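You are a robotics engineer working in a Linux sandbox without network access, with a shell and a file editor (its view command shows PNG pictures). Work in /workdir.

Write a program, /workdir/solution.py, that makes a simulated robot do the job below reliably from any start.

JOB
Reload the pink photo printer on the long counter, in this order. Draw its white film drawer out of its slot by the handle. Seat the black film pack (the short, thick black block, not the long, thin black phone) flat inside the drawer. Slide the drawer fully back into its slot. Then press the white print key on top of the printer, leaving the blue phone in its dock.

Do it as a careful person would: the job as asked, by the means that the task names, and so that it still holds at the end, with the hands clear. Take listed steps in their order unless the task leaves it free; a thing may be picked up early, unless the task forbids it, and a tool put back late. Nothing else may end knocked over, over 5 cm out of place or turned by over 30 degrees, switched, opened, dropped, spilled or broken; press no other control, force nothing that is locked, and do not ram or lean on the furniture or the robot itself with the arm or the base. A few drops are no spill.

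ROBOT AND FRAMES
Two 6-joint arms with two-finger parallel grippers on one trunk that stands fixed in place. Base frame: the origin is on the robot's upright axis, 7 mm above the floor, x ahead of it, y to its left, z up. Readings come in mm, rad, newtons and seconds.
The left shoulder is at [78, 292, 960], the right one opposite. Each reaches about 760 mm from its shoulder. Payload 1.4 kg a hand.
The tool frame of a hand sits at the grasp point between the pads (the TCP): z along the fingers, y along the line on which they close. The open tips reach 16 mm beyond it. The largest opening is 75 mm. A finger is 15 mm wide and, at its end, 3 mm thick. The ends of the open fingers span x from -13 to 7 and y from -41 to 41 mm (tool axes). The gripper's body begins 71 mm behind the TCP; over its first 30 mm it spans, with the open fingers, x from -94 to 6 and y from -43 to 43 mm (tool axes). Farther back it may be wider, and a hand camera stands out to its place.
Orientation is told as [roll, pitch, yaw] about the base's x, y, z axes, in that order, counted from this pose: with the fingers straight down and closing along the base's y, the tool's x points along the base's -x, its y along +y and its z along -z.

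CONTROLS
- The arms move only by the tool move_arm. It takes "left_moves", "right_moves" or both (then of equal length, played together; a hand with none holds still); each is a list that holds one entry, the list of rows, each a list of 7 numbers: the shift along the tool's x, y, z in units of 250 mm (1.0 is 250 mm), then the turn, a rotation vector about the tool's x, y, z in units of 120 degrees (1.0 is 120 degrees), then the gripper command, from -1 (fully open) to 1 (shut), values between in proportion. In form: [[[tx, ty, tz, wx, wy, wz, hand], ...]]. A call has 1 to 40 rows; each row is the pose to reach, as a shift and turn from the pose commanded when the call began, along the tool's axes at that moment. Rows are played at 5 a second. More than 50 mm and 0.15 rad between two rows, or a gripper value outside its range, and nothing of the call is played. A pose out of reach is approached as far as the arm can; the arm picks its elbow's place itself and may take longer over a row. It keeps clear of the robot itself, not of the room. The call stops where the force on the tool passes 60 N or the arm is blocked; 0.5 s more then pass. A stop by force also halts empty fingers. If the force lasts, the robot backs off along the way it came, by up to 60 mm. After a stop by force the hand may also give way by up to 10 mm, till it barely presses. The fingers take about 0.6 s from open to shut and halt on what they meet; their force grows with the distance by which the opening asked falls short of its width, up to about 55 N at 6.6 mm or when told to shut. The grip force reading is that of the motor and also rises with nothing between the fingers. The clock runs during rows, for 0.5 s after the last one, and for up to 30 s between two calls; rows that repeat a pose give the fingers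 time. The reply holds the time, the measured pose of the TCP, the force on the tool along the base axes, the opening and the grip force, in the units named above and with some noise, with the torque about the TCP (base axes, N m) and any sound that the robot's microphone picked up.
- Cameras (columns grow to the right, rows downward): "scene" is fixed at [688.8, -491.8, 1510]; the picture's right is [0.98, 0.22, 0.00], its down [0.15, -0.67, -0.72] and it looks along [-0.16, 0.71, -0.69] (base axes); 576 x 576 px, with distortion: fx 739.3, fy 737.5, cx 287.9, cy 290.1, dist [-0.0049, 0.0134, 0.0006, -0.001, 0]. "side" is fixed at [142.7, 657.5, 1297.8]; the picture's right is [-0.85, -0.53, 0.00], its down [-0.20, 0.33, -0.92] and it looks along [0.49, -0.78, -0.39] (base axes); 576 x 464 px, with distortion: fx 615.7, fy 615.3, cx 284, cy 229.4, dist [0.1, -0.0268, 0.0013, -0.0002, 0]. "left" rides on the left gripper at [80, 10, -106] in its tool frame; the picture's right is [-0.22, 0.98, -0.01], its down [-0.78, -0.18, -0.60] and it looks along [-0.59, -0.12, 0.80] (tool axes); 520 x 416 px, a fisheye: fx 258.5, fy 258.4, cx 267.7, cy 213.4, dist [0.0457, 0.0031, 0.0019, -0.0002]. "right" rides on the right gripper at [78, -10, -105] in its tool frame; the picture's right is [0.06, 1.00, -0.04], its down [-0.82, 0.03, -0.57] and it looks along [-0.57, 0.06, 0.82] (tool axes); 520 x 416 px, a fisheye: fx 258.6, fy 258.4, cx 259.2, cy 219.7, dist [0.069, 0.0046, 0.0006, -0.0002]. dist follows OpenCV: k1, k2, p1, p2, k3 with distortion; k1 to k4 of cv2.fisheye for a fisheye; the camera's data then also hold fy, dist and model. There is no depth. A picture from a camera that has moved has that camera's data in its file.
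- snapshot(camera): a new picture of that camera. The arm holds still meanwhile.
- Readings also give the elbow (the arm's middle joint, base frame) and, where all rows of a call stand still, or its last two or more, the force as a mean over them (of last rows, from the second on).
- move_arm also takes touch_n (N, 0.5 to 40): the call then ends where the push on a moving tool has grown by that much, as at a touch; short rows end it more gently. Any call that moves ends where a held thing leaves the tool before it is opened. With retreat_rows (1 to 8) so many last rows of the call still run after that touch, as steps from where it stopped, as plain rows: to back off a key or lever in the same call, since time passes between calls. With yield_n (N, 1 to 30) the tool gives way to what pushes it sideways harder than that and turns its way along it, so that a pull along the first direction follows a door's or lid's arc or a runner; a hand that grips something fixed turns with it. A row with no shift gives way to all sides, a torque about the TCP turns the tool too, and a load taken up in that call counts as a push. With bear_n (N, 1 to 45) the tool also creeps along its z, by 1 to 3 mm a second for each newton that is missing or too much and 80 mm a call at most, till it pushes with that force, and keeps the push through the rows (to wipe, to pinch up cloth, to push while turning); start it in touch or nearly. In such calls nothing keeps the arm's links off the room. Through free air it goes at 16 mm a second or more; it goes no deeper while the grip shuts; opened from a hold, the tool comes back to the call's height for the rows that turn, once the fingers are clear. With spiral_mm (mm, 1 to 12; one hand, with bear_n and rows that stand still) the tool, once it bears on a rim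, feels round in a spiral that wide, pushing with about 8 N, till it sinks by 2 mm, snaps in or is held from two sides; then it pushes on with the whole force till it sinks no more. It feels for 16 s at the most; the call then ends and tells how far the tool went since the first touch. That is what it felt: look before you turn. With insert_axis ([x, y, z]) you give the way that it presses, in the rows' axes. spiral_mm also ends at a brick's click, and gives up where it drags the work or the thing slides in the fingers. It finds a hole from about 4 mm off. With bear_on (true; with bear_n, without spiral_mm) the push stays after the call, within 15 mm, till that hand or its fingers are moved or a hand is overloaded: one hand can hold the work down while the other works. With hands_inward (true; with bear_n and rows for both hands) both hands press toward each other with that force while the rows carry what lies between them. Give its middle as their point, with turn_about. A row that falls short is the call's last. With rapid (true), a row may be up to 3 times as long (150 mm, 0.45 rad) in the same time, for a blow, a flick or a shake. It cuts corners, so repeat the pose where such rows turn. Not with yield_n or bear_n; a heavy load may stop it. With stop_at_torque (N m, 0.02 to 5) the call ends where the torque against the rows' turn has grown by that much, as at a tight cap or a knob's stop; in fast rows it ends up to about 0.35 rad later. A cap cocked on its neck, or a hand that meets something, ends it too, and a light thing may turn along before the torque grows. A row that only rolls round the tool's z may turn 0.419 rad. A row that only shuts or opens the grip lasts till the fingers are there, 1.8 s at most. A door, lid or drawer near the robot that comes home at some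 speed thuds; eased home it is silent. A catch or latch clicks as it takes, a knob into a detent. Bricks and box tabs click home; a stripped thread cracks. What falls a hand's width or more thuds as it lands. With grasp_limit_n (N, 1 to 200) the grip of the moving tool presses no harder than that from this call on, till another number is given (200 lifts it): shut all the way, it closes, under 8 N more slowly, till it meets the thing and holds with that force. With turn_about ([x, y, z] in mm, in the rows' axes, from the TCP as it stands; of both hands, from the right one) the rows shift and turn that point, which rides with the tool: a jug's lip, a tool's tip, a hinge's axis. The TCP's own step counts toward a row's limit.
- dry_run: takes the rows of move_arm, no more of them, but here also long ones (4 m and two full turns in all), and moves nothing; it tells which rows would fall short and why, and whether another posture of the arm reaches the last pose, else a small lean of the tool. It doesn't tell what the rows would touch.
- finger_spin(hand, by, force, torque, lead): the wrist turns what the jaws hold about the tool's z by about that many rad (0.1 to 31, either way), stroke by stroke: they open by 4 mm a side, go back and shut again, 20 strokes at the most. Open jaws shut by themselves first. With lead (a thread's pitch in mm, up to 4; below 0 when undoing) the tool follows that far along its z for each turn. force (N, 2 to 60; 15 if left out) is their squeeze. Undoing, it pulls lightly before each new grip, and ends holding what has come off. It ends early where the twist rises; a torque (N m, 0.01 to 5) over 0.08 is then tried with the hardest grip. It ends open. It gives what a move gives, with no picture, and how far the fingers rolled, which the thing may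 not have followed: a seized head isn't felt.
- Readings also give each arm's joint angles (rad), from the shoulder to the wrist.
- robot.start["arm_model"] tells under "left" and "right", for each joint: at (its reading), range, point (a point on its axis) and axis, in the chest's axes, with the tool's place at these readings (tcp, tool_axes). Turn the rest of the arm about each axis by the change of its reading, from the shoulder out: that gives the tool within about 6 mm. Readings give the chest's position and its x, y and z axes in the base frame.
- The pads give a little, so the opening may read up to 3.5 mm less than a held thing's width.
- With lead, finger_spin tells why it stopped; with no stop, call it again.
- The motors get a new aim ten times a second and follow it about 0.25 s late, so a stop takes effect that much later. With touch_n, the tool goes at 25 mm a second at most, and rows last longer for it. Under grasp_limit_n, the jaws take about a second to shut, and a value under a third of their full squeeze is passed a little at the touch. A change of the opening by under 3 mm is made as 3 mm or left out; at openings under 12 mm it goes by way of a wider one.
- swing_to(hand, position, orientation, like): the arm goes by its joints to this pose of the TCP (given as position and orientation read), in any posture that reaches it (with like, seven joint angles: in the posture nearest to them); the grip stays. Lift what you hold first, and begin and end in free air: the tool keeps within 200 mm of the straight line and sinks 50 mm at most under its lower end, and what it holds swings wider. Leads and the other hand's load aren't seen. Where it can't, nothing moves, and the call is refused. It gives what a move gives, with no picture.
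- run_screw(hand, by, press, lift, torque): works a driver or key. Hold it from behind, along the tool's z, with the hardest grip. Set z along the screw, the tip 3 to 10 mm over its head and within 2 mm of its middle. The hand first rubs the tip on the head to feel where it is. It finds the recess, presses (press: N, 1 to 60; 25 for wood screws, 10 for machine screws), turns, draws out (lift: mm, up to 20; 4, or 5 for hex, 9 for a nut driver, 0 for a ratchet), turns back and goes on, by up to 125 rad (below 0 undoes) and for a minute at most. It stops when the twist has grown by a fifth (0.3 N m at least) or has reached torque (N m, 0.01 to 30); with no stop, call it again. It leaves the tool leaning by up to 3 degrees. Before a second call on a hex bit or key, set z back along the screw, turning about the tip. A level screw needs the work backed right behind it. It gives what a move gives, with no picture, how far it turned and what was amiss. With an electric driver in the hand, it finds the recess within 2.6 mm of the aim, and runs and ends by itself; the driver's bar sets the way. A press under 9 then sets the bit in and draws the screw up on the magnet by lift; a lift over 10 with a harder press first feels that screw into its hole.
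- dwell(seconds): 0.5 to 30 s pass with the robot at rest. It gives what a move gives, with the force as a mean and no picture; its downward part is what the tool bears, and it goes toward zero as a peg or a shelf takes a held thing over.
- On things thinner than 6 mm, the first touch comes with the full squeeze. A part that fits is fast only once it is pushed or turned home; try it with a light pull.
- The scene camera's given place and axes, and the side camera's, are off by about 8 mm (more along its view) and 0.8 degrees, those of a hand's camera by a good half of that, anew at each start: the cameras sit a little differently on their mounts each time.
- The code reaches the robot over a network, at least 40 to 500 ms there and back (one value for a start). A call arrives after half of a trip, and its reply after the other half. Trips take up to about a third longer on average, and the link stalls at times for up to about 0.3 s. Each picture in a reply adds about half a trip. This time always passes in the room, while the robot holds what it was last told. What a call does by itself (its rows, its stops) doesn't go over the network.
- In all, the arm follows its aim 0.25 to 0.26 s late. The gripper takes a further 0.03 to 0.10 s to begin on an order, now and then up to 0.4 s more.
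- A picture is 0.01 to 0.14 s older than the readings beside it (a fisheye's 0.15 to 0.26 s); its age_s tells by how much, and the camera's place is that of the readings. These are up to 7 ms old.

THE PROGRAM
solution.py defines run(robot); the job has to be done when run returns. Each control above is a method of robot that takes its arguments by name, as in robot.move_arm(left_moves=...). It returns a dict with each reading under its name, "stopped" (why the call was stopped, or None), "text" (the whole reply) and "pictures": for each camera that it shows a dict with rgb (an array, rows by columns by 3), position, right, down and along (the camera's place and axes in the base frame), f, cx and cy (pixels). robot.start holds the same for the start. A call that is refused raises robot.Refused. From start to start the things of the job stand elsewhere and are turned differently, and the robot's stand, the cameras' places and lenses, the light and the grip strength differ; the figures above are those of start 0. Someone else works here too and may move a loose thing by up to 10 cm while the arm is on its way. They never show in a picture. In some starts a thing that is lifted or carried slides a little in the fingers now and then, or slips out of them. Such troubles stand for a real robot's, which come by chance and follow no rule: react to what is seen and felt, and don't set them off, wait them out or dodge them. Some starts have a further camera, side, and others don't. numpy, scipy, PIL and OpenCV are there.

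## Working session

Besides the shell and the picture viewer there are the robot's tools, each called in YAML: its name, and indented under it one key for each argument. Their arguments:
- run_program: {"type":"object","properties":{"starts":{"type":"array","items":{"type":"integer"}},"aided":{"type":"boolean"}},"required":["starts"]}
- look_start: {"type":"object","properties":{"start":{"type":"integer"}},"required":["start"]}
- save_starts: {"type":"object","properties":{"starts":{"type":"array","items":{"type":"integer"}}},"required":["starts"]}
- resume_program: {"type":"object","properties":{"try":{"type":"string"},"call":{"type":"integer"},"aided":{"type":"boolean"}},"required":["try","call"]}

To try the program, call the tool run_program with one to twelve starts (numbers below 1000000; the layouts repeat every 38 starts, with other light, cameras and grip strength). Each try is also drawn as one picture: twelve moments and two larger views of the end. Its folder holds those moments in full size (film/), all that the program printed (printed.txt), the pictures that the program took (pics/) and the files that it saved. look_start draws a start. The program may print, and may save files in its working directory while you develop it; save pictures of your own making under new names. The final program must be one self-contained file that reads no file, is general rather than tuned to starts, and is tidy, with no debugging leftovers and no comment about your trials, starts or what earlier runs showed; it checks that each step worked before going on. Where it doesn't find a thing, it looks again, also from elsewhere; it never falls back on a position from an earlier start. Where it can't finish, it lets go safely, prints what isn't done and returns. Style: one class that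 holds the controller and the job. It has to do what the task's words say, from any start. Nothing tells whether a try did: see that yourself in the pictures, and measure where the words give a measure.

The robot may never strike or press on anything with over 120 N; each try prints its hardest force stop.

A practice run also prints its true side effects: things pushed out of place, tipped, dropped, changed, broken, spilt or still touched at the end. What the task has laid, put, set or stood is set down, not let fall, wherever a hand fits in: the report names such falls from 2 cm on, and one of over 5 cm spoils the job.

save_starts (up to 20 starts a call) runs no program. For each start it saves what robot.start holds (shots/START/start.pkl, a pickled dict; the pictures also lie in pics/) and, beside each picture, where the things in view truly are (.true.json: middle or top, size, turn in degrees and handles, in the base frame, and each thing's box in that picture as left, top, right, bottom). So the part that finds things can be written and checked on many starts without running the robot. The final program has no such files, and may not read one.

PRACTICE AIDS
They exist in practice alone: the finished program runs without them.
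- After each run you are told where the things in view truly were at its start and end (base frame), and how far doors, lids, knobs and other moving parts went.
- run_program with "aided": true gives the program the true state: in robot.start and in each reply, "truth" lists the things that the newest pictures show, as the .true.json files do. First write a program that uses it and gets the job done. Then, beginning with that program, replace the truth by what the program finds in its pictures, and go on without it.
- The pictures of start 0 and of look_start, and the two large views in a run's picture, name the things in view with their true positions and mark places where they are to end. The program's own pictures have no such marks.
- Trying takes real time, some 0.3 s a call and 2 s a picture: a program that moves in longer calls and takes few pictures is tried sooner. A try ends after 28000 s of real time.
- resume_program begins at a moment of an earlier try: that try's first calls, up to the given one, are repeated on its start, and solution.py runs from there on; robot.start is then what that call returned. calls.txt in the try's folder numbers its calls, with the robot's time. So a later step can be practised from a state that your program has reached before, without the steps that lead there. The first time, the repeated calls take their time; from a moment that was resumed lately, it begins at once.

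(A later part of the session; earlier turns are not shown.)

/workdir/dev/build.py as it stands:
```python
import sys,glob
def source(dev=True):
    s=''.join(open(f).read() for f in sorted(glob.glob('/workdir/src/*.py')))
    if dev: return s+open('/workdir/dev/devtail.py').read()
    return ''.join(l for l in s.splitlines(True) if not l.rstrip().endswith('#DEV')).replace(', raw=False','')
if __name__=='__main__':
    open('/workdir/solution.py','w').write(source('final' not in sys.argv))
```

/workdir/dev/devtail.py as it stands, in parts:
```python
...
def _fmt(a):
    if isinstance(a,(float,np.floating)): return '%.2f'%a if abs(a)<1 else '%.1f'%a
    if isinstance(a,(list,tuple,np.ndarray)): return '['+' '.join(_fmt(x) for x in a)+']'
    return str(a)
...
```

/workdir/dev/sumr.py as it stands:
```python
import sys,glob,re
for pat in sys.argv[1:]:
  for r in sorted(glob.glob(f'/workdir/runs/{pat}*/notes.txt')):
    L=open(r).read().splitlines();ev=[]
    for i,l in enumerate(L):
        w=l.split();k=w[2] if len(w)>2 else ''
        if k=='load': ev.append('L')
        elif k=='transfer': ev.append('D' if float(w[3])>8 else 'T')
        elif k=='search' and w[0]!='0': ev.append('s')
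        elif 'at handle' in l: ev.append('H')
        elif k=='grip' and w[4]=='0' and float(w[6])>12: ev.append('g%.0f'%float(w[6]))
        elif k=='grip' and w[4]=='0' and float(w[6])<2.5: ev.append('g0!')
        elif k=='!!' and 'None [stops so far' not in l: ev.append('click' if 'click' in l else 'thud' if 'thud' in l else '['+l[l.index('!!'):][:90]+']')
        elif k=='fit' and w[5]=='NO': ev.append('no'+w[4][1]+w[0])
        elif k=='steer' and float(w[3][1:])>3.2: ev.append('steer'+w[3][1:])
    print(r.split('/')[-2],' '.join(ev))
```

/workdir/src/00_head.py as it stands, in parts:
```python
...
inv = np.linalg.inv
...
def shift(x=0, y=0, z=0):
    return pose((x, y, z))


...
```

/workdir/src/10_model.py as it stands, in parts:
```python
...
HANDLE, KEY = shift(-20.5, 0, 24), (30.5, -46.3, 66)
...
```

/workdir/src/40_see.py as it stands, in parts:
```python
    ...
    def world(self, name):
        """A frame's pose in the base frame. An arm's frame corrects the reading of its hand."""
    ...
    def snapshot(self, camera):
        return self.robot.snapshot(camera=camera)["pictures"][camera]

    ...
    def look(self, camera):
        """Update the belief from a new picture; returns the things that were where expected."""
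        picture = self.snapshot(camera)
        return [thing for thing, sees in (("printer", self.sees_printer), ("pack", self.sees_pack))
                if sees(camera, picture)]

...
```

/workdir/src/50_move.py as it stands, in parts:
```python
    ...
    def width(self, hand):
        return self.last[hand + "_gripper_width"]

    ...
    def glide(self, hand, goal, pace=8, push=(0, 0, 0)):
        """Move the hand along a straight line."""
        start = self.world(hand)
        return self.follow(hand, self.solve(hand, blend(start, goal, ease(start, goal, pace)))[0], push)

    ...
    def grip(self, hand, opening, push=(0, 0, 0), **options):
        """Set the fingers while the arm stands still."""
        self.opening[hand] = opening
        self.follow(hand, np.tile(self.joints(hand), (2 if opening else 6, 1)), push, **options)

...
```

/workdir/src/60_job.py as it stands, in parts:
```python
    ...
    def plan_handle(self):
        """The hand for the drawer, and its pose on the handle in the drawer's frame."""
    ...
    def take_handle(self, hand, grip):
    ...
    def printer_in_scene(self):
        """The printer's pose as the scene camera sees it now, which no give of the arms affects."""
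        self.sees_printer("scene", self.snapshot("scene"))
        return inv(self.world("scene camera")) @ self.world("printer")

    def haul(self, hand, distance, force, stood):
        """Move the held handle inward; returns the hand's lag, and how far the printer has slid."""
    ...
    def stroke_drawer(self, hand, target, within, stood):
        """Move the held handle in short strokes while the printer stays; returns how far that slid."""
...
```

run_program:
  starts: [114,115,116,117,118,119,120,121,122,123]

```text
start 114: the program ran to its end; ended at 164 s after 119 calls; force stops 0; side effects: none; picture: runs/046_start114/film.png
truly, at the start (base frame, mm): film drawer middle [778.0, 96.0, 810.0], slid to 0.0 (shut 0.0, open 110.0); film pack middle [590.0, 70.0, 802.0], turned -13.0 degrees; film drawer top [781.0, 96.0, 806.0], turned -87.0 degrees; photo printer print key middle [757.0, 49.0, 857.0], slid to -0.0 (shut 0.0, open 3.0)
truly, at the end (base frame, mm): film drawer middle [779.0, 96.0, 810.0], slid to 0.0 (shut 0.0, open 110.0); film pack middle [781.0, 97.0, 815.0], turned -88.0 degrees; film drawer top [783.0, 96.0, 806.0], turned -87.0 degrees; photo printer print key middle [758.0, 49.0, 857.0], slid to -0.0 (shut 0.0, open 3.0); trip form middle [563.0, 502.0, 793.0], its own corners [[626.0, 614.0, 793.0], [478.0, 599.0, 793.0], [500.0, 390.0, 793.0], [647.0, 406.0, 794.0]], 100% lying open; card pouch middle [590.0, -458.0, 793.0], turned 94.0 degrees; mobile phone middle [605.0, -346.0, 798.0], turned 94.0 degrees; card pouch middle [599.0, -588.0, 793.0], turned 94.0 degrees
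truly, parts that move: film drawer slides from 0 (shut) to 110 (open) mm: 0 at the start, 0 to 110 on the way, 0 at the end; photo printer print key slides from 0 (shut) to 3 (open) mm: -0 at the start, -0 to 3 on the way, -0 at the end; printer bed slides from -50 (shut) to 65 (open) mm: 0 at the start, 0 to 0 on the way, 0 at the end; second counter top drawer slides from 0 (shut) to 448 (open) mm: 0 at the start, 0 to 0 on the way, 0 at the end
Done: find the printer and the pack
Done: draw out the drawer
Done: seat the film pack
Done: shut the drawer
Done: press the print key
calls 119 pics 56 cpu 12 P [724.5 91.4 797.6 2.1] out 0.15 K drawer [57.0 0.00 22.0] [0.00 -0.00 -0.00]

start 115: the program ran to its end; ended at 257 s after 176 calls; force stops 0; side effects: none; picture: runs/046_start115/film.png
truly, at the start (base frame, mm): film drawer middle [747.0, 101.0, 822.0], slid to 0.0 (shut 0.0, open 110.0); film pack middle [614.0, 3.0, 814.0], turned 22.0 degrees; film drawer top [750.0, 102.0, 818.0], turned -85.0 degrees; photo printer print key middle [728.0, 53.0, 868.0], slid to -0.0 (shut 0.0, open 3.0); mobile phone middle [589.0, -335.0, 810.0], turned 133.0 degrees; card pouch middle [579.0, -459.0, 805.0], turned 96.0 degrees; card pouch middle [593.0, -588.0, 805.0], turned 96.0 degrees; filament printer switch middle [753.0, -557.0, 856.0], slid to 0.0 (shut 0.0, open 12.0); second counter top drawer middle [703.0, -144.0, 614.0], slid to 0.0 (shut 0.0, open 448.0); printer bed middle [830.0, -378.0, 865.0], slid to 0.0 (shut -50.0, open 65.0)
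truly, at the end (base frame, mm): film drawer middle [751.0, 106.0, 822.0], slid to 0.1 (shut 0.0, open 110.0); film pack middle [751.0, 109.0, 827.0], turned 94.0 degrees; film drawer top [754.0, 106.0, 818.0], turned -86.0 degrees; photo printer print key middle [730.0, 58.0, 868.0], slid to -0.0 (shut 0.0, open 3.0); trip form middle [517.0, 500.0, 805.0], its own corners [[576.0, 614.0, 805.0], [429.0, 593.0, 805.0], [459.0, 385.0, 805.0], [605.0, 406.0, 805.0]], 100% lying open; card pouch middle [579.0, -459.0, 805.0], turned 96.0 degrees; mobile phone middle [589.0, -335.0, 810.0], turned 133.0 degrees; card pouch middle [593.0, -588.0, 805.0], turned 96.0 degrees; paper stack middle [510.0, 760.0, 811.0], turned 1.0 degrees
truly, parts that move: film drawer slides from 0 (shut) to 110 (open) mm: 0 at the start, 0 to 110 on the way, 0.1 at the end; photo printer print key slides from 0 (shut) to 3 (open) mm: -0 at the start, -0 to 3 on the way, -0 at the end; filament printer switch slides from 0 (shut) to 12 (open) mm: 0 at the start, 0 to 0 on the way, 0 at the end; second counter top drawer slides from 0 (shut) to 448 (open) mm: 0 at the start, 0 to 0 on the way, 0 at the end; printer bed slides from -50 (shut) to 65 (open) mm: 0 at the start, 0 to 0 on the way, 0 at the end; print head slides from -65 (shut) to 80 (open) mm: 0 at the start, 0 to 0 on the way, 0 at the end; printer gantry slides from 0 (shut) to 66 (open) mm: 0.1 at the start, 0.1 to 0.1 on the way, 0.1 at the end
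Done: find the printer and the pack
Done: draw out the drawer
Done: seat the film pack
Done: shut the drawer
Done: press the print key
calls 176 pics 80 cpu 18 P [697.5 104.6 810.9 4.6] out 0.39 K drawer [57.0 0.00 22.0] [-0.00 0.00 0.00]

start 116: the program ran to its end; ended at 206 s after 122 calls; force stops 0; side effects: none; picture: runs/046_start116/film.png
truly, at the start (base frame, mm): film drawer middle [783.0, 101.0, 815.0], slid to 0.0 (shut 0.0, open 110.0); film pack middle [683.0, -98.0, 807.0], turned 96.0 degrees; photo printer print key middle [761.0, 54.0, 862.0], slid to -0.0 (shut 0.0, open 3.0)
truly, at the end (base frame, mm): film drawer middle [784.0, 101.0, 815.0], slid to 0.2 (shut 0.0, open 110.0); film pack middle [786.0, 102.0, 820.0], turned 92.0 degrees; photo printer print key middle [762.0, 55.0, 862.0], slid to -0.0 (shut 0.0, open 3.0); card pouch middle [583.0, -449.0, 799.0], turned 93.0 degrees; mobile phone middle [596.0, -329.0, 803.0], turned 74.0 degrees; trip form middle [576.0, 512.0, 799.0], its own corners [[641.0, 623.0, 798.0], [494.0, 611.0, 799.0], [511.0, 401.0, 798.0], [659.0, 413.0, 799.0]], 100% lying open; card pouch middle [589.0, -579.0, 799.0], turned 93.0 degrees
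truly, parts that move: film drawer slides from 0 (shut) to 110 (open) mm: 0 at the start, 0 to 110 on the way, 0.2 at the end; photo printer print key slides from 0 (shut) to 3 (open) mm: -0 at the start, -0 to 3 on the way, -0 at the end; printer bed slides from -50 (shut) to 65 (open) mm: 0 at the start, 0 to 0 on the way, 0 at the end; second counter top drawer slides from 0 (shut) to 448 (open) mm: 0 at the start, 0 to 0 on the way, 0 at the end; printer gantry slides from 0 (shut) to 66 (open) mm: 0.1 at the start, 0.1 to 0.1 on the way, 0.1 at the end; print head slides from -65 (shut) to 80 (open) mm: 0 at the start, 0 to 0 on the way, 0 at the end; second counter middle drawer slides from 0 (shut) to 448 (open) mm: 0 at the start, 0 to 0 on the way, 0 at the end
Done: find the printer and the pack
Done: draw out the drawer
Done: seat the film pack
Done: shut the drawer
Done: press the print key
calls 122 pics 55 cpu 13 P [732.0 96.4 800.0 1.6] out 0.38 K drawer [57.0 -0.00 22.0] [-0.00 0.00 -0.00]

start 117: the program ran to its end; ended at 361 s after 224 calls; force stops 0; side effects: none; picture: runs/046_start117/film.png
truly, at the start (base frame, mm): film drawer middle [754.0, 75.0, 817.0], slid to 0.0 (shut 0.0, open 110.0); film pack middle [550.0, -33.0, 809.0], turned 5.0 degrees; film drawer top [758.0, 76.0, 813.0], turned -88.0 degrees; photo printer print key middle [732.0, 29.0, 863.0], slid to -0.0 (shut 0.0, open 3.0); mobile phone middle [578.0, -344.0, 804.0], turned 36.0 degrees; card pouch middle [547.0, -488.0, 800.0], turned 83.0 degrees; card pouch middle [606.0, -582.0, 800.0], turned 109.0 degrees; second counter top drawer middle [670.0, -169.0, 608.0], slid to 27.6 (shut 0.0, open 448.0); printer bed middle [811.0,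 -407.0, 860.0], slid to 0.0 (shut -50.0, open 65.0); filament printer switch middle [725.0, -582.0, 851.0], slid to 0.0 (shut 0.0, open 12.0)
truly, at the end (base frame, mm): film drawer middle [754.0, 73.0, 817.0], slid to 0.1 (shut 0.0, open 110.0); film pack middle [753.0, 75.0, 822.0], turned -88.0 degrees; film drawer top [758.0, 73.0, 813.0], turned -89.0 degrees; photo printer print key middle [732.0, 27.0, 863.0], slid to -0.0 (shut 0.0, open 3.0); trip form middle [546.0, 486.0, 800.0], its own corners [[611.0, 597.0, 800.0], [464.0, 584.0, 800.0], [481.0, 375.0, 800.0], [629.0, 387.0, 800.0]], 100% lying open; card pouch middle [547.0, -488.0, 800.0], turned 83.0 degrees; mobile phone middle [578.0, -344.0, 804.0], turned 36.0 degrees; card pouch middle [606.0, -582.0, 800.0], turned 109.0 degrees; paper stack middle [541.0, 744.0, 806.0], turned 25.0 degrees
truly, parts that move: film drawer slides from 0 (shut) to 110 (open) mm: 0 at the start, 0 to 110 on the way, 0.1 at the end; photo printer print key slides from 0 (shut) to 3 (open) mm: -0 at the start, -0 to 3 on the way, -0 at the end; second counter top drawer slides from 0 (shut) to 448 (open) mm: 27.6 at the start, 27.6 to 27.6 on the way, 27.6 at the end; printer bed slides from -50 (shut) to 65 (open) mm: 0 at the start, 0 to 0 on the way, 0 at the end; filament printer switch slides from 0 (shut) to 12 (open) mm: 0 at the start, 0 to 0 on the way, 0 at the end; print head slides from -65 (shut) to 80 (open) mm: 0 at the start, 0 to 0 on the way, 0 at the end; laminator switch slides from 0 (shut) to 12 (open) mm: 0 at the start, 0 to 0 on the way, 0 at the end
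Done: find the printer and the pack
Done: draw out the drawer
Done: seat the film pack
Done: shut the drawer
Done: press the print key
calls 224 pics 102 cpu 23 P [695.7 78.6 808.9 2.0] out 0.32 K drawer [56.9 -0.00 22.0] [-0.00 0.00 -0.00]

start 118: the program ran to its end; ended at 304 s after 158 calls; force stops 0; side effects: none; picture: runs/046_start118/film.png
truly, at the start (base frame, mm): film drawer middle [794.0, 38.0, 822.0], slid to 0.0 (shut 0.0, open 110.0); film pack middle [562.0, -169.0, 814.0], turned -12.0 degrees; photo printer print key middle [773.0, -9.0, 868.0], slid to -0.0 (shut 0.0, open 3.0); mobile phone middle [614.0, -383.0, 809.0], turned 85.0 degrees
truly, at the end (base frame, mm): film drawer middle [797.0, 38.0, 822.0], slid to 0.3 (shut 0.0, open 110.0); film pack middle [799.0, 39.0, 827.0], turned -88.0 degrees; film drawer top [800.0, 39.0, 818.0], turned -88.0 degrees; photo printer print key middle [775.0, -8.0, 868.0], slid to -0.0 (shut 0.0, open 3.0); trip form middle [585.0, 448.0, 805.0], its own corners [[650.0, 559.0, 805.0], [503.0, 546.0, 805.0], [521.0, 337.0, 805.0], [668.0, 350.0, 805.0]], 100% lying open; mobile phone middle [614.0, -383.0, 809.0], turned 85.0 degrees; card pouch middle [605.0, -559.0, 805.0], turned 134.0 degrees; card pouch middle [622.0, -672.0, 805.0], turned 77.0 degrees; paper stack middle [592.0, 709.0, 811.0], turned -2.0 degrees
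truly, parts that move: film drawer slides from 0 (shut) to 110 (open) mm: 0 at the start, 0 to 110 on the way, 0.3 at the end; photo printer print key slides from 0 (shut) to 3 (open) mm: -0 at the start, -0 to 3 on the way, -0 at the end; second counter top drawer slides from 0 (shut) to 448 (open) mm: 42.9 at the start, 42.9 to 42.9 on the way, 42.9 at the end; printer bed slides from -50 (shut) to 65 (open) mm: 0 at the start, 0 to 0 on the way, 0 at the end; printer gantry slides from 0 (shut) to 66 (open) mm: 0.1 at the start, 0.1 to 0.1 on the way, 0.1 at the end
Done: find the printer and the pack
Done: draw out the drawer
Done: seat the film pack
Done: shut the drawer
Done: press the print key
calls 158 pics 68 cpu 18 P [749.7 33.5 808.0 1.8] out 0.47 K drawer [57.0 0.00 22.0] [0.00 0.00 -0.00]

start 119: the program ran to its end; ended at 202 s after 121 calls; force stops 0; side effects: none; picture: runs/046_start119/film.png
truly, at the start (base frame, mm): film drawer middle [755.0, -15.0, 813.0], slid to 0.0 (shut 0.0, open 110.0); film pack middle [620.0, -24.0, 805.0], turned 139.0 degrees; photo printer print key middle [729.0, -59.0, 859.0], slid to -0.0 (shut 0.0, open 3.0); mobile phone middle [531.0, -423.0, 800.0], turned 94.0 degrees
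truly, at the end (base frame, mm): film drawer middle [756.0, -15.0, 813.0], slid to 0.7 (shut 0.0, open 110.0); film pack middle [760.0, -15.0, 818.0], turned 86.0 degrees; photo printer print key middle [730.0, -59.0, 859.0], slid to -0.0 (shut 0.0, open 3.0); mobile phone middle [531.0, -423.0, 800.0], turned 94.0 degrees; card pouch middle [501.0, -542.0, 796.0], turned 87.0 degrees; trip form middle [592.0, 415.0, 796.0], its own corners [[668.0, 518.0, 796.0], [520.0, 521.0, 796.0], [516.0, 311.0, 796.0], [663.0, 308.0, 796.0]], 100% lying open; card pouch middle [494.0, -672.0, 796.0], turned 87.0 degrees; paper stack middle [626.0, 673.0, 801.0], turned -8.0 degrees; filament printer switch middle [658.0, -666.0, 847.0], slid to 0.0 (shut 0.0, open 12.0)
truly, parts that move: film drawer slides from 0 (shut) to 110 (open) mm: 0 at the start, 0 to 110 on the way, 0.7 at the end; photo printer print key slides from 0 (shut) to 3 (open) mm: -0 at the start, -0 to 3 on the way, -0 at the end; second counter top drawer slides from 0 (shut) to 448 (open) mm: 0 at the start, 0 to 0 on the way, 0 at the end; printer bed slides from -50 (shut) to 65 (open) mm: 0 at the start, 0 to 0 on the way, 0 at the end; printer gantry slides from 0 (shut) to 66 (open) mm: 0.1 at the start, 0.1 to 0.1 on the way, 0.1 at the end; print head slides from -65 (shut) to 80 (open) mm: 0 at the start, 0 to 0 on the way, 0 at the end; filament printer switch slides from 0 (shut) to 12 (open) mm: 0 at the start, 0 to 0 on the way, 0 at the end
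Done: find the printer and the pack
Done: draw out the drawer
Done: seat the film pack
Done: shut the drawer
Done: press the print key
calls 121 pics 55 cpu 12 P [698.7 -13.2 801.3 -3.7] out 0.54 K drawer [57.0 0.00 22.0] [-0.00 -0.00 -0.00]

start 120: the program ran to its end; ended at 161 s after 118 calls; force stops 0; side effects: none; picture: runs/046_start120/film.png
truly, at the start (base frame, mm): film drawer middle [794.0, -6.0, 821.0], slid to 0.0 (shut 0.0, open 110.0); film pack middle [554.0, -7.0, 813.0], turned 158.0 degrees; film drawer top [798.0, -6.0, 817.0], turned -89.0 degrees; photo printer print key middle [771.0, -52.0, 868.0], slid to -0.0 (shut 0.0, open 3.0); mobile phone middle [604.0, -432.0, 809.0], turned 97.0 degrees; card pouch middle [585.0, -552.0, 805.0], turned 92.0 degrees; card pouch middle [588.0, -682.0, 805.0], turned 92.0 degrees; second counter top drawer middle [732.0, -248.0, 613.0], slid to 0.0 (shut 0.0, open 448.0)
truly, at the end (base frame, mm): film drawer middle [794.0, -6.0, 821.0], slid to 1.3 (shut 0.0, open 110.0); film pack middle [793.0, -5.0, 826.0], turned 91.0 degrees; film drawer top [798.0, -6.0, 817.0], turned -89.0 degrees; photo printer print key middle [773.0, -52.0, 868.0], slid to -0.0 (shut 0.0, open 3.0); trip form middle [595.0, 409.0, 805.0], its own corners [[662.0, 518.0, 804.0], [515.0, 509.0, 805.0], [528.0, 299.0, 805.0], [676.0, 308.0, 805.0]], 100% lying open; mobile phone middle [604.0, -432.0, 809.0], turned 97.0 degrees; card pouch middle [585.0, -552.0, 805.0], turned 92.0 degrees; paper stack middle [608.0, 669.0, 810.0], turned -3.0 degrees; card pouch middle [588.0, -682.0, 805.0], turned 92.0 degrees
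truly, parts that move: film drawer slides from 0 (shut) to 110 (open) mm: 0 at the start, 0 to 110 on the way, 1.3 at the end; photo printer print key slides from 0 (shut) to 3 (open) mm: -0 at the start, -0 to 3 on the way, -0 at the end; second counter top drawer slides from 0 (shut) to 448 (open) mm: 0 at the start, 0 to 0 on the way, 0 at the end; printer bed slides from -50 (shut) to 65 (open) mm: 0 at the start, 0 to 0 on the way, 0 at the end; printer gantry slides from 0 (shut) to 66 (open) mm: 0.1 at the start, 0.1 to 0.1 on the way, 0.1 at the end; print head slides from -65 (shut) to 80 (open) mm: 0 at the start, 0 to 0 on the way, 0 at the end
Done: find the printer and the pack
Done: draw out the drawer
Done: seat the film pack
Done: shut the drawer
Done: press the print key
calls 118 pics 54 cpu 12 P [744.6 -4.4 808.2 0.99] out 1.1 K drawer [57.0 -0.00 22.0] [0.00 -0.00 0.00]

start 121: the program ran to its end; ended at 135 s after 108 calls; force stops 0; side effects: none; picture: runs/046_start121/film.png
truly, at the start (base frame, mm): film drawer middle [786.0, -53.0, 812.0], slid to 0.0 (shut 0.0, open 110.0); film pack middle [561.0, -222.0, 804.0], turned 148.0 degrees; photo printer print key middle [758.0, -96.0, 858.0], slid to -0.0 (shut 0.0, open 3.0); trip form middle [648.0, 385.0, 795.0], its own corners [[730.0, 484.0, 795.0], [582.0, 496.0, 795.0], [566.0, 286.0, 795.0], [714.0, 275.0, 795.0]], 100% lying open; mobile phone middle [538.0, -441.0, 799.0], turned 111.0 degrees
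truly, at the end (base frame, mm): film drawer middle [787.0, -53.0, 812.0], slid to 0.7 (shut 0.0, open 110.0); film pack middle [787.0, -52.0, 817.0], turned 83.0 degrees; photo printer print key middle [758.0, -96.0, 858.0], slid to -0.0 (shut 0.0, open 3.0); mobile phone middle [538.0, -441.0, 799.0], turned 111.0 degrees; card pouch middle [502.0, -565.0, 795.0], turned 84.0 degrees; trip form middle [648.0, 385.0, 795.0], its own corners [[730.0, 484.0, 795.0], [582.0, 496.0, 795.0], [566.0, 286.0, 795.0], [714.0, 275.0, 795.0]], 100% lying open; card pouch middle [488.0, -694.0, 795.0], turned 84.0 degrees
truly, parts that move: film drawer slides from 0 (shut) to 110 (open) mm: 0 at the start, 0 to 110 on the way, 0.7 at the end; photo printer print key slides from 0 (shut) to 3 (open) mm: -0 at the start, -0 to 3 on the way, -0 at the end; second counter top drawer slides from 0 (shut) to 448 (open) mm: 0 at the start, 0 to 0 on the way, 0 at the end; printer bed slides from -50 (shut) to 65 (open) mm: 0 at the start, 0 to 0 on the way, 0 at the end; print head slides from -65 (shut) to 80 (open) mm: 0 at the start, 0 to 0 on the way, 0 at the end; printer gantry slides from 0 (shut) to 66 (open) mm: 0.1 at the start, 0.1 to 0.1 on the way, 0.1 at the end
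Done: find the printer and the pack
Done: draw out the drawer
Done: seat the film pack
Done: shut the drawer
Done: press the print key
calls 108 pics 54 cpu 11 P [734.0 -45.2 798.2 -7.4] out 0.58 K drawer [57.0 0.00 22.0] [-0.00 -0.00 0.00]

start 122: the program ran to its end; ended at 203 s after 136 calls; force stops 0; side effects: none; picture: runs/046_start122/film.png
truly, at the start (base frame, mm): film drawer middle [784.0, 101.0, 823.0], slid to 0.0 (shut 0.0, open 110.0); film pack middle [543.0, -156.0, 815.0], turned 76.0 degrees; photo printer print key middle [764.0, 54.0, 869.0], slid to -0.0 (shut 0.0, open 3.0); mobile phone middle [615.0, -335.0, 810.0], turned 96.0 degrees; card pouch middle [603.0, -455.0, 806.0], turned 95.0 degrees; card pouch middle [614.0, -584.0, 806.0], turned 95.0 degrees
truly, at the end (base frame, mm): film drawer middle [784.0, 101.0, 823.0], slid to 1.1 (shut 0.0, open 110.0); film pack middle [787.0, 101.0, 828.0], turned 94.0 degrees; film drawer top [788.0, 101.0, 819.0], turned -86.0 degrees; photo printer print key middle [765.0, 54.0, 869.0], slid to -0.0 (shut 0.0, open 3.0); trip form middle [564.0, 505.0, 806.0], its own corners [[625.0, 618.0, 806.0], [478.0, 601.0, 806.0], [502.0, 392.0, 806.0], [649.0, 409.0, 806.0]], 100% lying open; card pouch middle [603.0, -455.0, 806.0], turned 95.0 degrees; mobile phone middle [615.0, -335.0, 810.0], turned 96.0 degrees; card pouch middle [614.0, -584.0, 806.0], turned 95.0 degrees
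truly, parts that move: film drawer slides from 0 (shut) to 110 (open) mm: 0 at the start, 0 to 110 on the way, 1.1 at the end; photo printer print key slides from 0 (shut) to 3 (open) mm: -0 at the start, -0 to 3 on the way, -0 at the end; printer bed slides from -50 (shut) to 65 (open) mm: 0 at the start, 0 to 0 on the way, 0 at the end; second counter top drawer slides from 0 (shut) to 448 (open) mm: 0 at the start, 0 to 0 on the way, 0 at the end
Done: find the printer and the pack
Done: draw out the drawer
Done: seat the film pack
Done: shut the drawer
Done: press the print key
calls 136 pics 60 cpu 14 P [731.8 100.1 802.4 3.9] out 1.2 K drawer [57.0 -0.00 22.0] [0.00 -0.00 0.00]

start 123: the program ran to its end; ended at 297 s after 208 calls; force stops 0; side effects: none; picture: runs/046_start123/film.png
truly, at the start (base frame, mm): film drawer middle [774.0, 106.0, 817.0], slid to 0.0 (shut 0.0, open 110.0); film pack middle [661.0, -94.0, 809.0], turned -71.0 degrees; film drawer top [778.0, 107.0, 813.0], turned -87.0 degrees; photo printer print key middle [753.0, 59.0, 864.0], slid to -0.0 (shut 0.0, open 3.0)
truly, at the end (base frame, mm): film drawer middle [775.0, 107.0, 817.0], slid to 0.2 (shut 0.0, open 110.0); film pack middle [777.0, 108.0, 822.0], turned -89.0 degrees; film drawer top [778.0, 107.0, 813.0], turned -89.0 degrees; photo printer print key middle [753.0, 61.0, 864.0], slid to -0.0 (shut 0.0, open 3.0); trip form middle [562.0, 514.0, 800.0], its own corners [[625.0, 626.0, 800.0], [478.0, 612.0, 800.0], [498.0, 403.0, 800.0], [645.0, 417.0, 801.0]], 100% lying open; card pouch middle [583.0, -446.0, 801.0], turned 94.0 degrees; mobile phone middle [595.0, -316.0, 805.0], turned 71.0 degrees; card pouch middle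 [591.0, -576.0, 801.0], turned 94.0 degrees
truly, parts that move: film drawer slides from 0 (shut) to 110 (open) mm: 0 at the start, 0 to 110 on the way, 0.2 at the end; photo printer print key slides from 0 (shut) to 3 (open) mm: -0 at the start, -0 to 3 on the way, -0 at the end; printer bed slides from -50 (shut) to 65 (open) mm: 0 at the start, 0 to 0 on the way, 0 at the end; second counter top drawer slides from 0 (shut) to 448 (open) mm: 0 at the start, 0 to 0 on the way, 0 at the end; print head slides from -65 (shut) to 80 (open) mm: 0 at the start, 0 to 0 on the way, 0 at the end; printer gantry slides from 0 (shut) to 66 (open) mm: 0.1 at the start, 0.1 to 0.1 on the way, 0.1 at the end
Done: find the printer and the pack
Done: draw out the drawer
Done: seat the film pack
Done: shut the drawer
Done: press the print key
calls 208 pics 98 cpu 24 P [712.6 111.3 804.4 2.0] out 0.26 K drawer [57.0 0.00 22.0] [-0.00 0.00 0.00]
```

```bash
cd /workdir && for s in 120 122 119 121; do echo == $s; grep -n " touch " runs/046_start$s/notes.txt | tail -2 | head -1 | cut -d: -f1 | while read n; do sed -n "$((n-14)),$((n))p" runs/046_start$s/notes.txt | cut -c1-150; done; done; cd dev; python3 sumr.py 046
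```

```text
== 120
94 125s   fit right printer OK 0.78 288 P [744.3 -5.6 808.1 1.0] out 23.7 arm [0.06 -5.3 -8.7]
94 125s haul 25.0 1.0 lag 0.19 slid 0.01 out 23.7
95 128s     glide right [714.7 -10.4 835.9] err [-1.3 -0.34 0.30] 0.11 q 0.87 w 6.1
96 128s   fit scene printer OK 0.89 277 P [744.3 -5.4 808.2 0.98] out 5.1
97 128s   fit right printer OK 0.72 311 P [744.3 -5.5 808.1 0.95] out 5.2 arm [0.38 -4.9 -9.3]
97 128s haul 19.7 1.1 lag 1.3 slid 0.04 out 5.2
98 131s     glide right [721.5 -10.3 835.6] err [-1.8 0.17 -0.10] 0.42 q 0.79 w 6.1
99 131s   fit scene printer OK 0.88 274 P [744.9 -5.2 808.2 0.97] out 0.63
100 131s   fit right printer OK 0.82 295 P [744.9 -5.2 808.2 0.99] out 0.24 arm [0.20 -4.8 -9.1]
100 131s haul 7.7 1.7 lag 1.8 slid 0.74 out 0.24
101 134s     grip right 0 w 6.1 moved [0.10 0.10 0.00]
102 135s     grip right 20 w 19.8 moved [1.8 -1.2 1.8]
103 137s     glide right [696.5 -27.1 856.2] err [-1.6 -1.4 -5.4] 0.40 q 1.1 w 20.2
104 137s   fit right printer OK 0.79 323 P [744.8 -5.3 808.2 1.1] out 0.63 arm [0.64 -4.8 -10.1]
104 137s touch 0.83 right 68.0
== 122
110 161s   fit left printer OK 0.69 332 P [731.4 101.3 802.3 3.8] out 20.3 arm [-11.3 -1.1 5.1]
110 161s haul 25.0 1.1 lag -0.60 slid 0.02 out 20.3
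111 164s     glide left [702.2 100.6 830.1] err [0.18 0.82 1.2] 0.22 q 0.88 w 6.0
112 164s   fit scene printer OK 0.81 357 P [731.5 100.9 802.3 3.9] out 0.90
113 164s   fit left printer OK 0.76 345 P [731.2 101.0 802.3 3.9] out 1.0 arm [-8.7 -1.8 3.8]
113 164s haul 16.3 1.0 lag -0.24 slid -0.04 out 1.0
114 167s     glide left [708.6 100.9 830.0] err [-2.5 0.06 0.10] 0.74 q 0.85 w 6.0
115 167s   fit scene printer OK 0.80 353 P [732.1 101.0 802.3 3.8] out 0.22
116 167s   fit left printer OK 0.78 361 P [732.0 101.0 802.3 3.8] out 0.03 arm [-8.1 -2.3 3.9]
116 167s haul 3.5 1.0 lag 2.5 slid 0.53 out 0.03
117 170s     grip left 0 w 6.0 moved [0.00 0.10 0.20]
118 172s     grip left 20 w 19.9 moved [1.9 -0.80 2.3]
119 174s     glide left [683.0 109.6 854.5] err [-1.9 -0.41 -4.3] 0.67 q 1.1 w 20.2
120 174s   fit left printer OK 0.79 344 P [732.5 100.8 802.4 3.8] out 1.3 arm [-11.6 -0.13 5.2]
120 174s touch 1.1 left 70.0
== 119
93 154s haul 25.0 1.0 lag -0.57 slid 0.05 out 21.7
94 157s     glide right [669.3 -13.4 829.6] err [0.74 -0.19 0.10] 0.13 q 0.88 w 6.2
95 157s   fit scene printer OK 0.83 292 P [698.9 -13.0 801.3 -3.9] out 4.9
96 157s   fit right printer OK 0.64 430 P [698.8 -13.0 801.3 -3.9] out 3.6 arm [-7.5 0.05 1.4]
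96 157s haul 17.7 1.0 lag -0.75 slid -0.01 out 3.6
97 157s !! move_arm None [heard: thud]
97 161s     glide right [675.7 -14.2 829.7] err [-2.6 0.22 -0.00] 0.74 q 0.82 w 6.2
98 161s   fit scene printer OK 0.81 298 P [699.1 -13.5 801.3 -3.8] out 0.34
99 161s   fit right printer OK 0.80 424 P [699.1 -13.5 801.3 -3.8] out 0.00 arm [-7.2 -0.20 1.4]
99 161s haul 6.1 1.0 lag 2.6 slid 0.13 out 0.00
100 165s     grip right 0 w 6.2 moved [0.40 -0.10 0.20]
101 166s     grip right 20 w 20.0 moved [2.0 0.70 1.5]
102 168s     glide right [651.4 -23.6 854.5] err [-0.64 -0.88 -5.7] 0.41 q 1.1 w 20.2
103 168s   fit right printer OK 0.79 406 P [698.8 -13.1 801.3 -3.8] out 0.25 arm [-5.8 -3.2 0.76]
103 168s touch 0.26 right 62.0
== 121
83 100s   fit right printer OK 0.71 355 P [734.1 -45.7 798.1 -7.7] out 20.6 arm [-3.3 6.0 1.1]
83 100s haul 25.0 1.0 lag 0.31 slid 0.06 out 20.6
84 102s     glide right [705.0 -43.9 825.7] err [0.06 0.14 0.30] 0.00 q 0.88 w 6.2
85 102s   fit scene printer OK 0.93 368 P [734.0 -45.8 798.2 -7.7] out 4.3
86 102s   fit right printer OK 0.70 379 P [734.1 -45.7 798.2 -7.7] out 4.6 arm [-4.0 5.3 1.1]
86 102s haul 16.6 1.2 lag -0.04 slid 0.03 out 4.6
87 105s     glide right [711.4 -45.4 826.0] err [-2.2 0.56 0.20] 0.93 q 0.79 w 6.2
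88 105s   fit scene printer OK 0.93 346 P [734.1 -45.6 798.2 -7.8] out 0.00
89 105s   fit right printer OK 0.80 384 P [734.2 -45.6 798.2 -7.7] out 0.00 arm [-4.1 5.3 0.95]
89 105s haul 7.1 1.1 lag 2.3 slid 0.13 out 0.00
90 107s     grip right 0 w 6.2 moved [0.00 0.00 0.10]
91 110s     grip right 20 w 20.2 moved [-0.60 1.0 0.50]
92 111s     glide right [683.7 -55.8 848.3] err [-1.2 -0.31 -6.1] 0.61 q 1.1 w 20.2
93 111s   fit right printer OK 0.79 354 P [734.1 -45.5 798.2 -7.8] out 0.54 arm [-4.0 4.6 0.54]
93 111s touch 0.27 right 62.0
046_start114 T g65 H L g63 H click
046_start115 T g63 noa16 H H L g63 H click click
046_start116 T g63 s s H L g63 H thud click
046_start117 T g63 H T g63 noa50 H L g63 H click
046_start118 T g64 H L noa57 noa58 noa59 s T g63 noa73 L g63 H thud click
046_start119 T g63 H L g63 H thud click
046_start120 T g63 H L g63 H click
046_start121 noe0 noi0 s s H L g63 H click
046_start122 T g63 s s H L g63 H click click
046_start123 noe0 T noa9 noa10 noa11 s s T g63 H nor45 nor45 H L g63 H thud click
```

```bash
cd /workdir/dev && cat > x2.py <<'E'
def st(d,label):
    d.snapshot('scene');h='left'
    print(label,'out',d.T['film drawer']['now'],'handle in tool',_fmt((inv(d.world(h))@d.world('printer')@HANDLE)[:3,3]),d.width(h))
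def test(d):
    h='left';d.opening[h]=0
    onward=d.world('printer')[:3,0]
    for k in range(3):
        if k:
            d.look(h);d.take_handle(h,d.plan_handle()[1]);st(d,'taken')
            d.haul(h,-15,1,d.printer_in_scene())
        d.drawer_force=1
        d.stroke_drawer(h,0,0.8,d.printer_in_scene());st(d,'home')
        d.grip(h,0,1.5*onward);st(d,'push')
        d.grip(h,20,1.5*onward);st(d,'open')
        G=d.world(h)@shift(z=-35)
        if k==0: d.glide(h,G)
        if k==1: d.glide(h,G,push=1.5*onward)
        if k==2: d.glide(h,shift(z=6)@G,5)
        st(d,'back')
E
python3 resume.py 046_start122 110 x2.py
```

```text
(no output)
```

resume_program:
  try: "046_start122"
  call: 110
  aided: true

```text
start 122: the program ran to its end; ended at 240 s after 76 calls; force stops 0; side effects: none; picture: runs/047_start122/film.png
truly, at the start (base frame, mm): film drawer middle [784.0, 101.0, 823.0], slid to 0.0 (shut 0.0, open 110.0); film pack middle [543.0, -156.0, 815.0], turned 76.0 degrees; photo printer print key middle [764.0, 54.0, 869.0], slid to -0.0 (shut 0.0, open 3.0); mobile phone middle [615.0, -335.0, 810.0], turned 96.0 degrees; card pouch middle [603.0, -455.0, 806.0], turned 95.0 degrees; card pouch middle [614.0, -584.0, 806.0], turned 95.0 degrees
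truly, at the end (base frame, mm): film drawer middle [789.0, 101.0, 823.0], slid to 0.4 (shut 0.0, open 110.0); film pack middle [792.0, 100.0, 828.0], turned 94.0 degrees; film drawer top [793.0, 101.0, 819.0], turned -86.0 degrees; photo printer print key middle [769.0, 53.0, 869.0], slid to -0.0 (shut 0.0, open 3.0); mobile phone middle [845.0, 127.0, 872.0], turned 94.0 degrees; photo printer middle [839.0, 66.0, 839.0], turned -86.0 degrees; card pouch middle [603.0, -455.0, 806.0], turned 95.0 degrees; photo printer cord middle [1024.0, 91.0, 827.0]; mobile phone middle [615.0, -335.0, 810.0], turned 96.0 degrees; second counter top drawer middle [735.0, -143.0, 614.0], slid to 0.0 (shut 0.0, open 448.0); charging pad middle [873.0, 402.0, 813.0], turned -74.0 degrees; card pouch middle [614.0, -584.0, 806.0], turned 95.0 degrees; trip form middle [564.0, 505.0, 806.0], its own corners [[625.0, 618.0, 806.0], [478.0, 601.0, 806.0], [502.0, 392.0, 806.0], [649.0, 409.0, 806.0]], 100% lying open; photo printer plug middle [1110.0, 68.0, 891.0], turned -85.0 degrees; charging pad cord middle [1018.0, 364.0, 815.0]
truly, parts that move: film drawer slides from 0 (shut) to 110 (open) mm: 0 at the start, 0 to 110 on the way, 0.4 at the end; photo printer print key slides from 0 (shut) to 3 (open) mm: -0 at the start, -0 to -0 on the way, -0 at the end; printer bed slides from -50 (shut) to 65 (open) mm: 0 at the start, 0 to 0 on the way, 0 at the end; second counter top drawer slides from 0 (shut) to 448 (open) mm: 0 at the start, 0 to 0 on the way, 0 at the end
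home out -0.0 handle in tool [0.77 0.36 6.2] 6.0
push out -0.0 handle in tool [0.59 -0.06 6.3] 6.0
open out -0.0 handle in tool [0.45 -2.6 6.2] 19.9
back out 1.2 handle in tool [0.14 1.6 40.0] 20.2
taken out 0.8 handle in tool [0.15 2.2 6.6] 6.2
home out -0.0 handle in tool [0.46 0.44 4.3] 6.2
push out -0.0 handle in tool [0.31 0.02 4.4] 6.2
open out -0.0 handle in tool [0.08 -0.55 3.5] 20.2
back out 0.0 handle in tool [-1.4 -6.7 36.5] 20.2
taken out 0.1 handle in tool [0.76 -0.04 8.1] 6.2
home out -0.0 handle in tool [3.9 0.38 5.9] 6.0
push out -0.0 handle in tool [3.8 -0.36 5.4] 6.0
open out 0.0 handle in tool [4.0 -1.9 3.2] 20.2
back out 0.4 handle in tool [5.2 -2.1 40.2] 20.2
```

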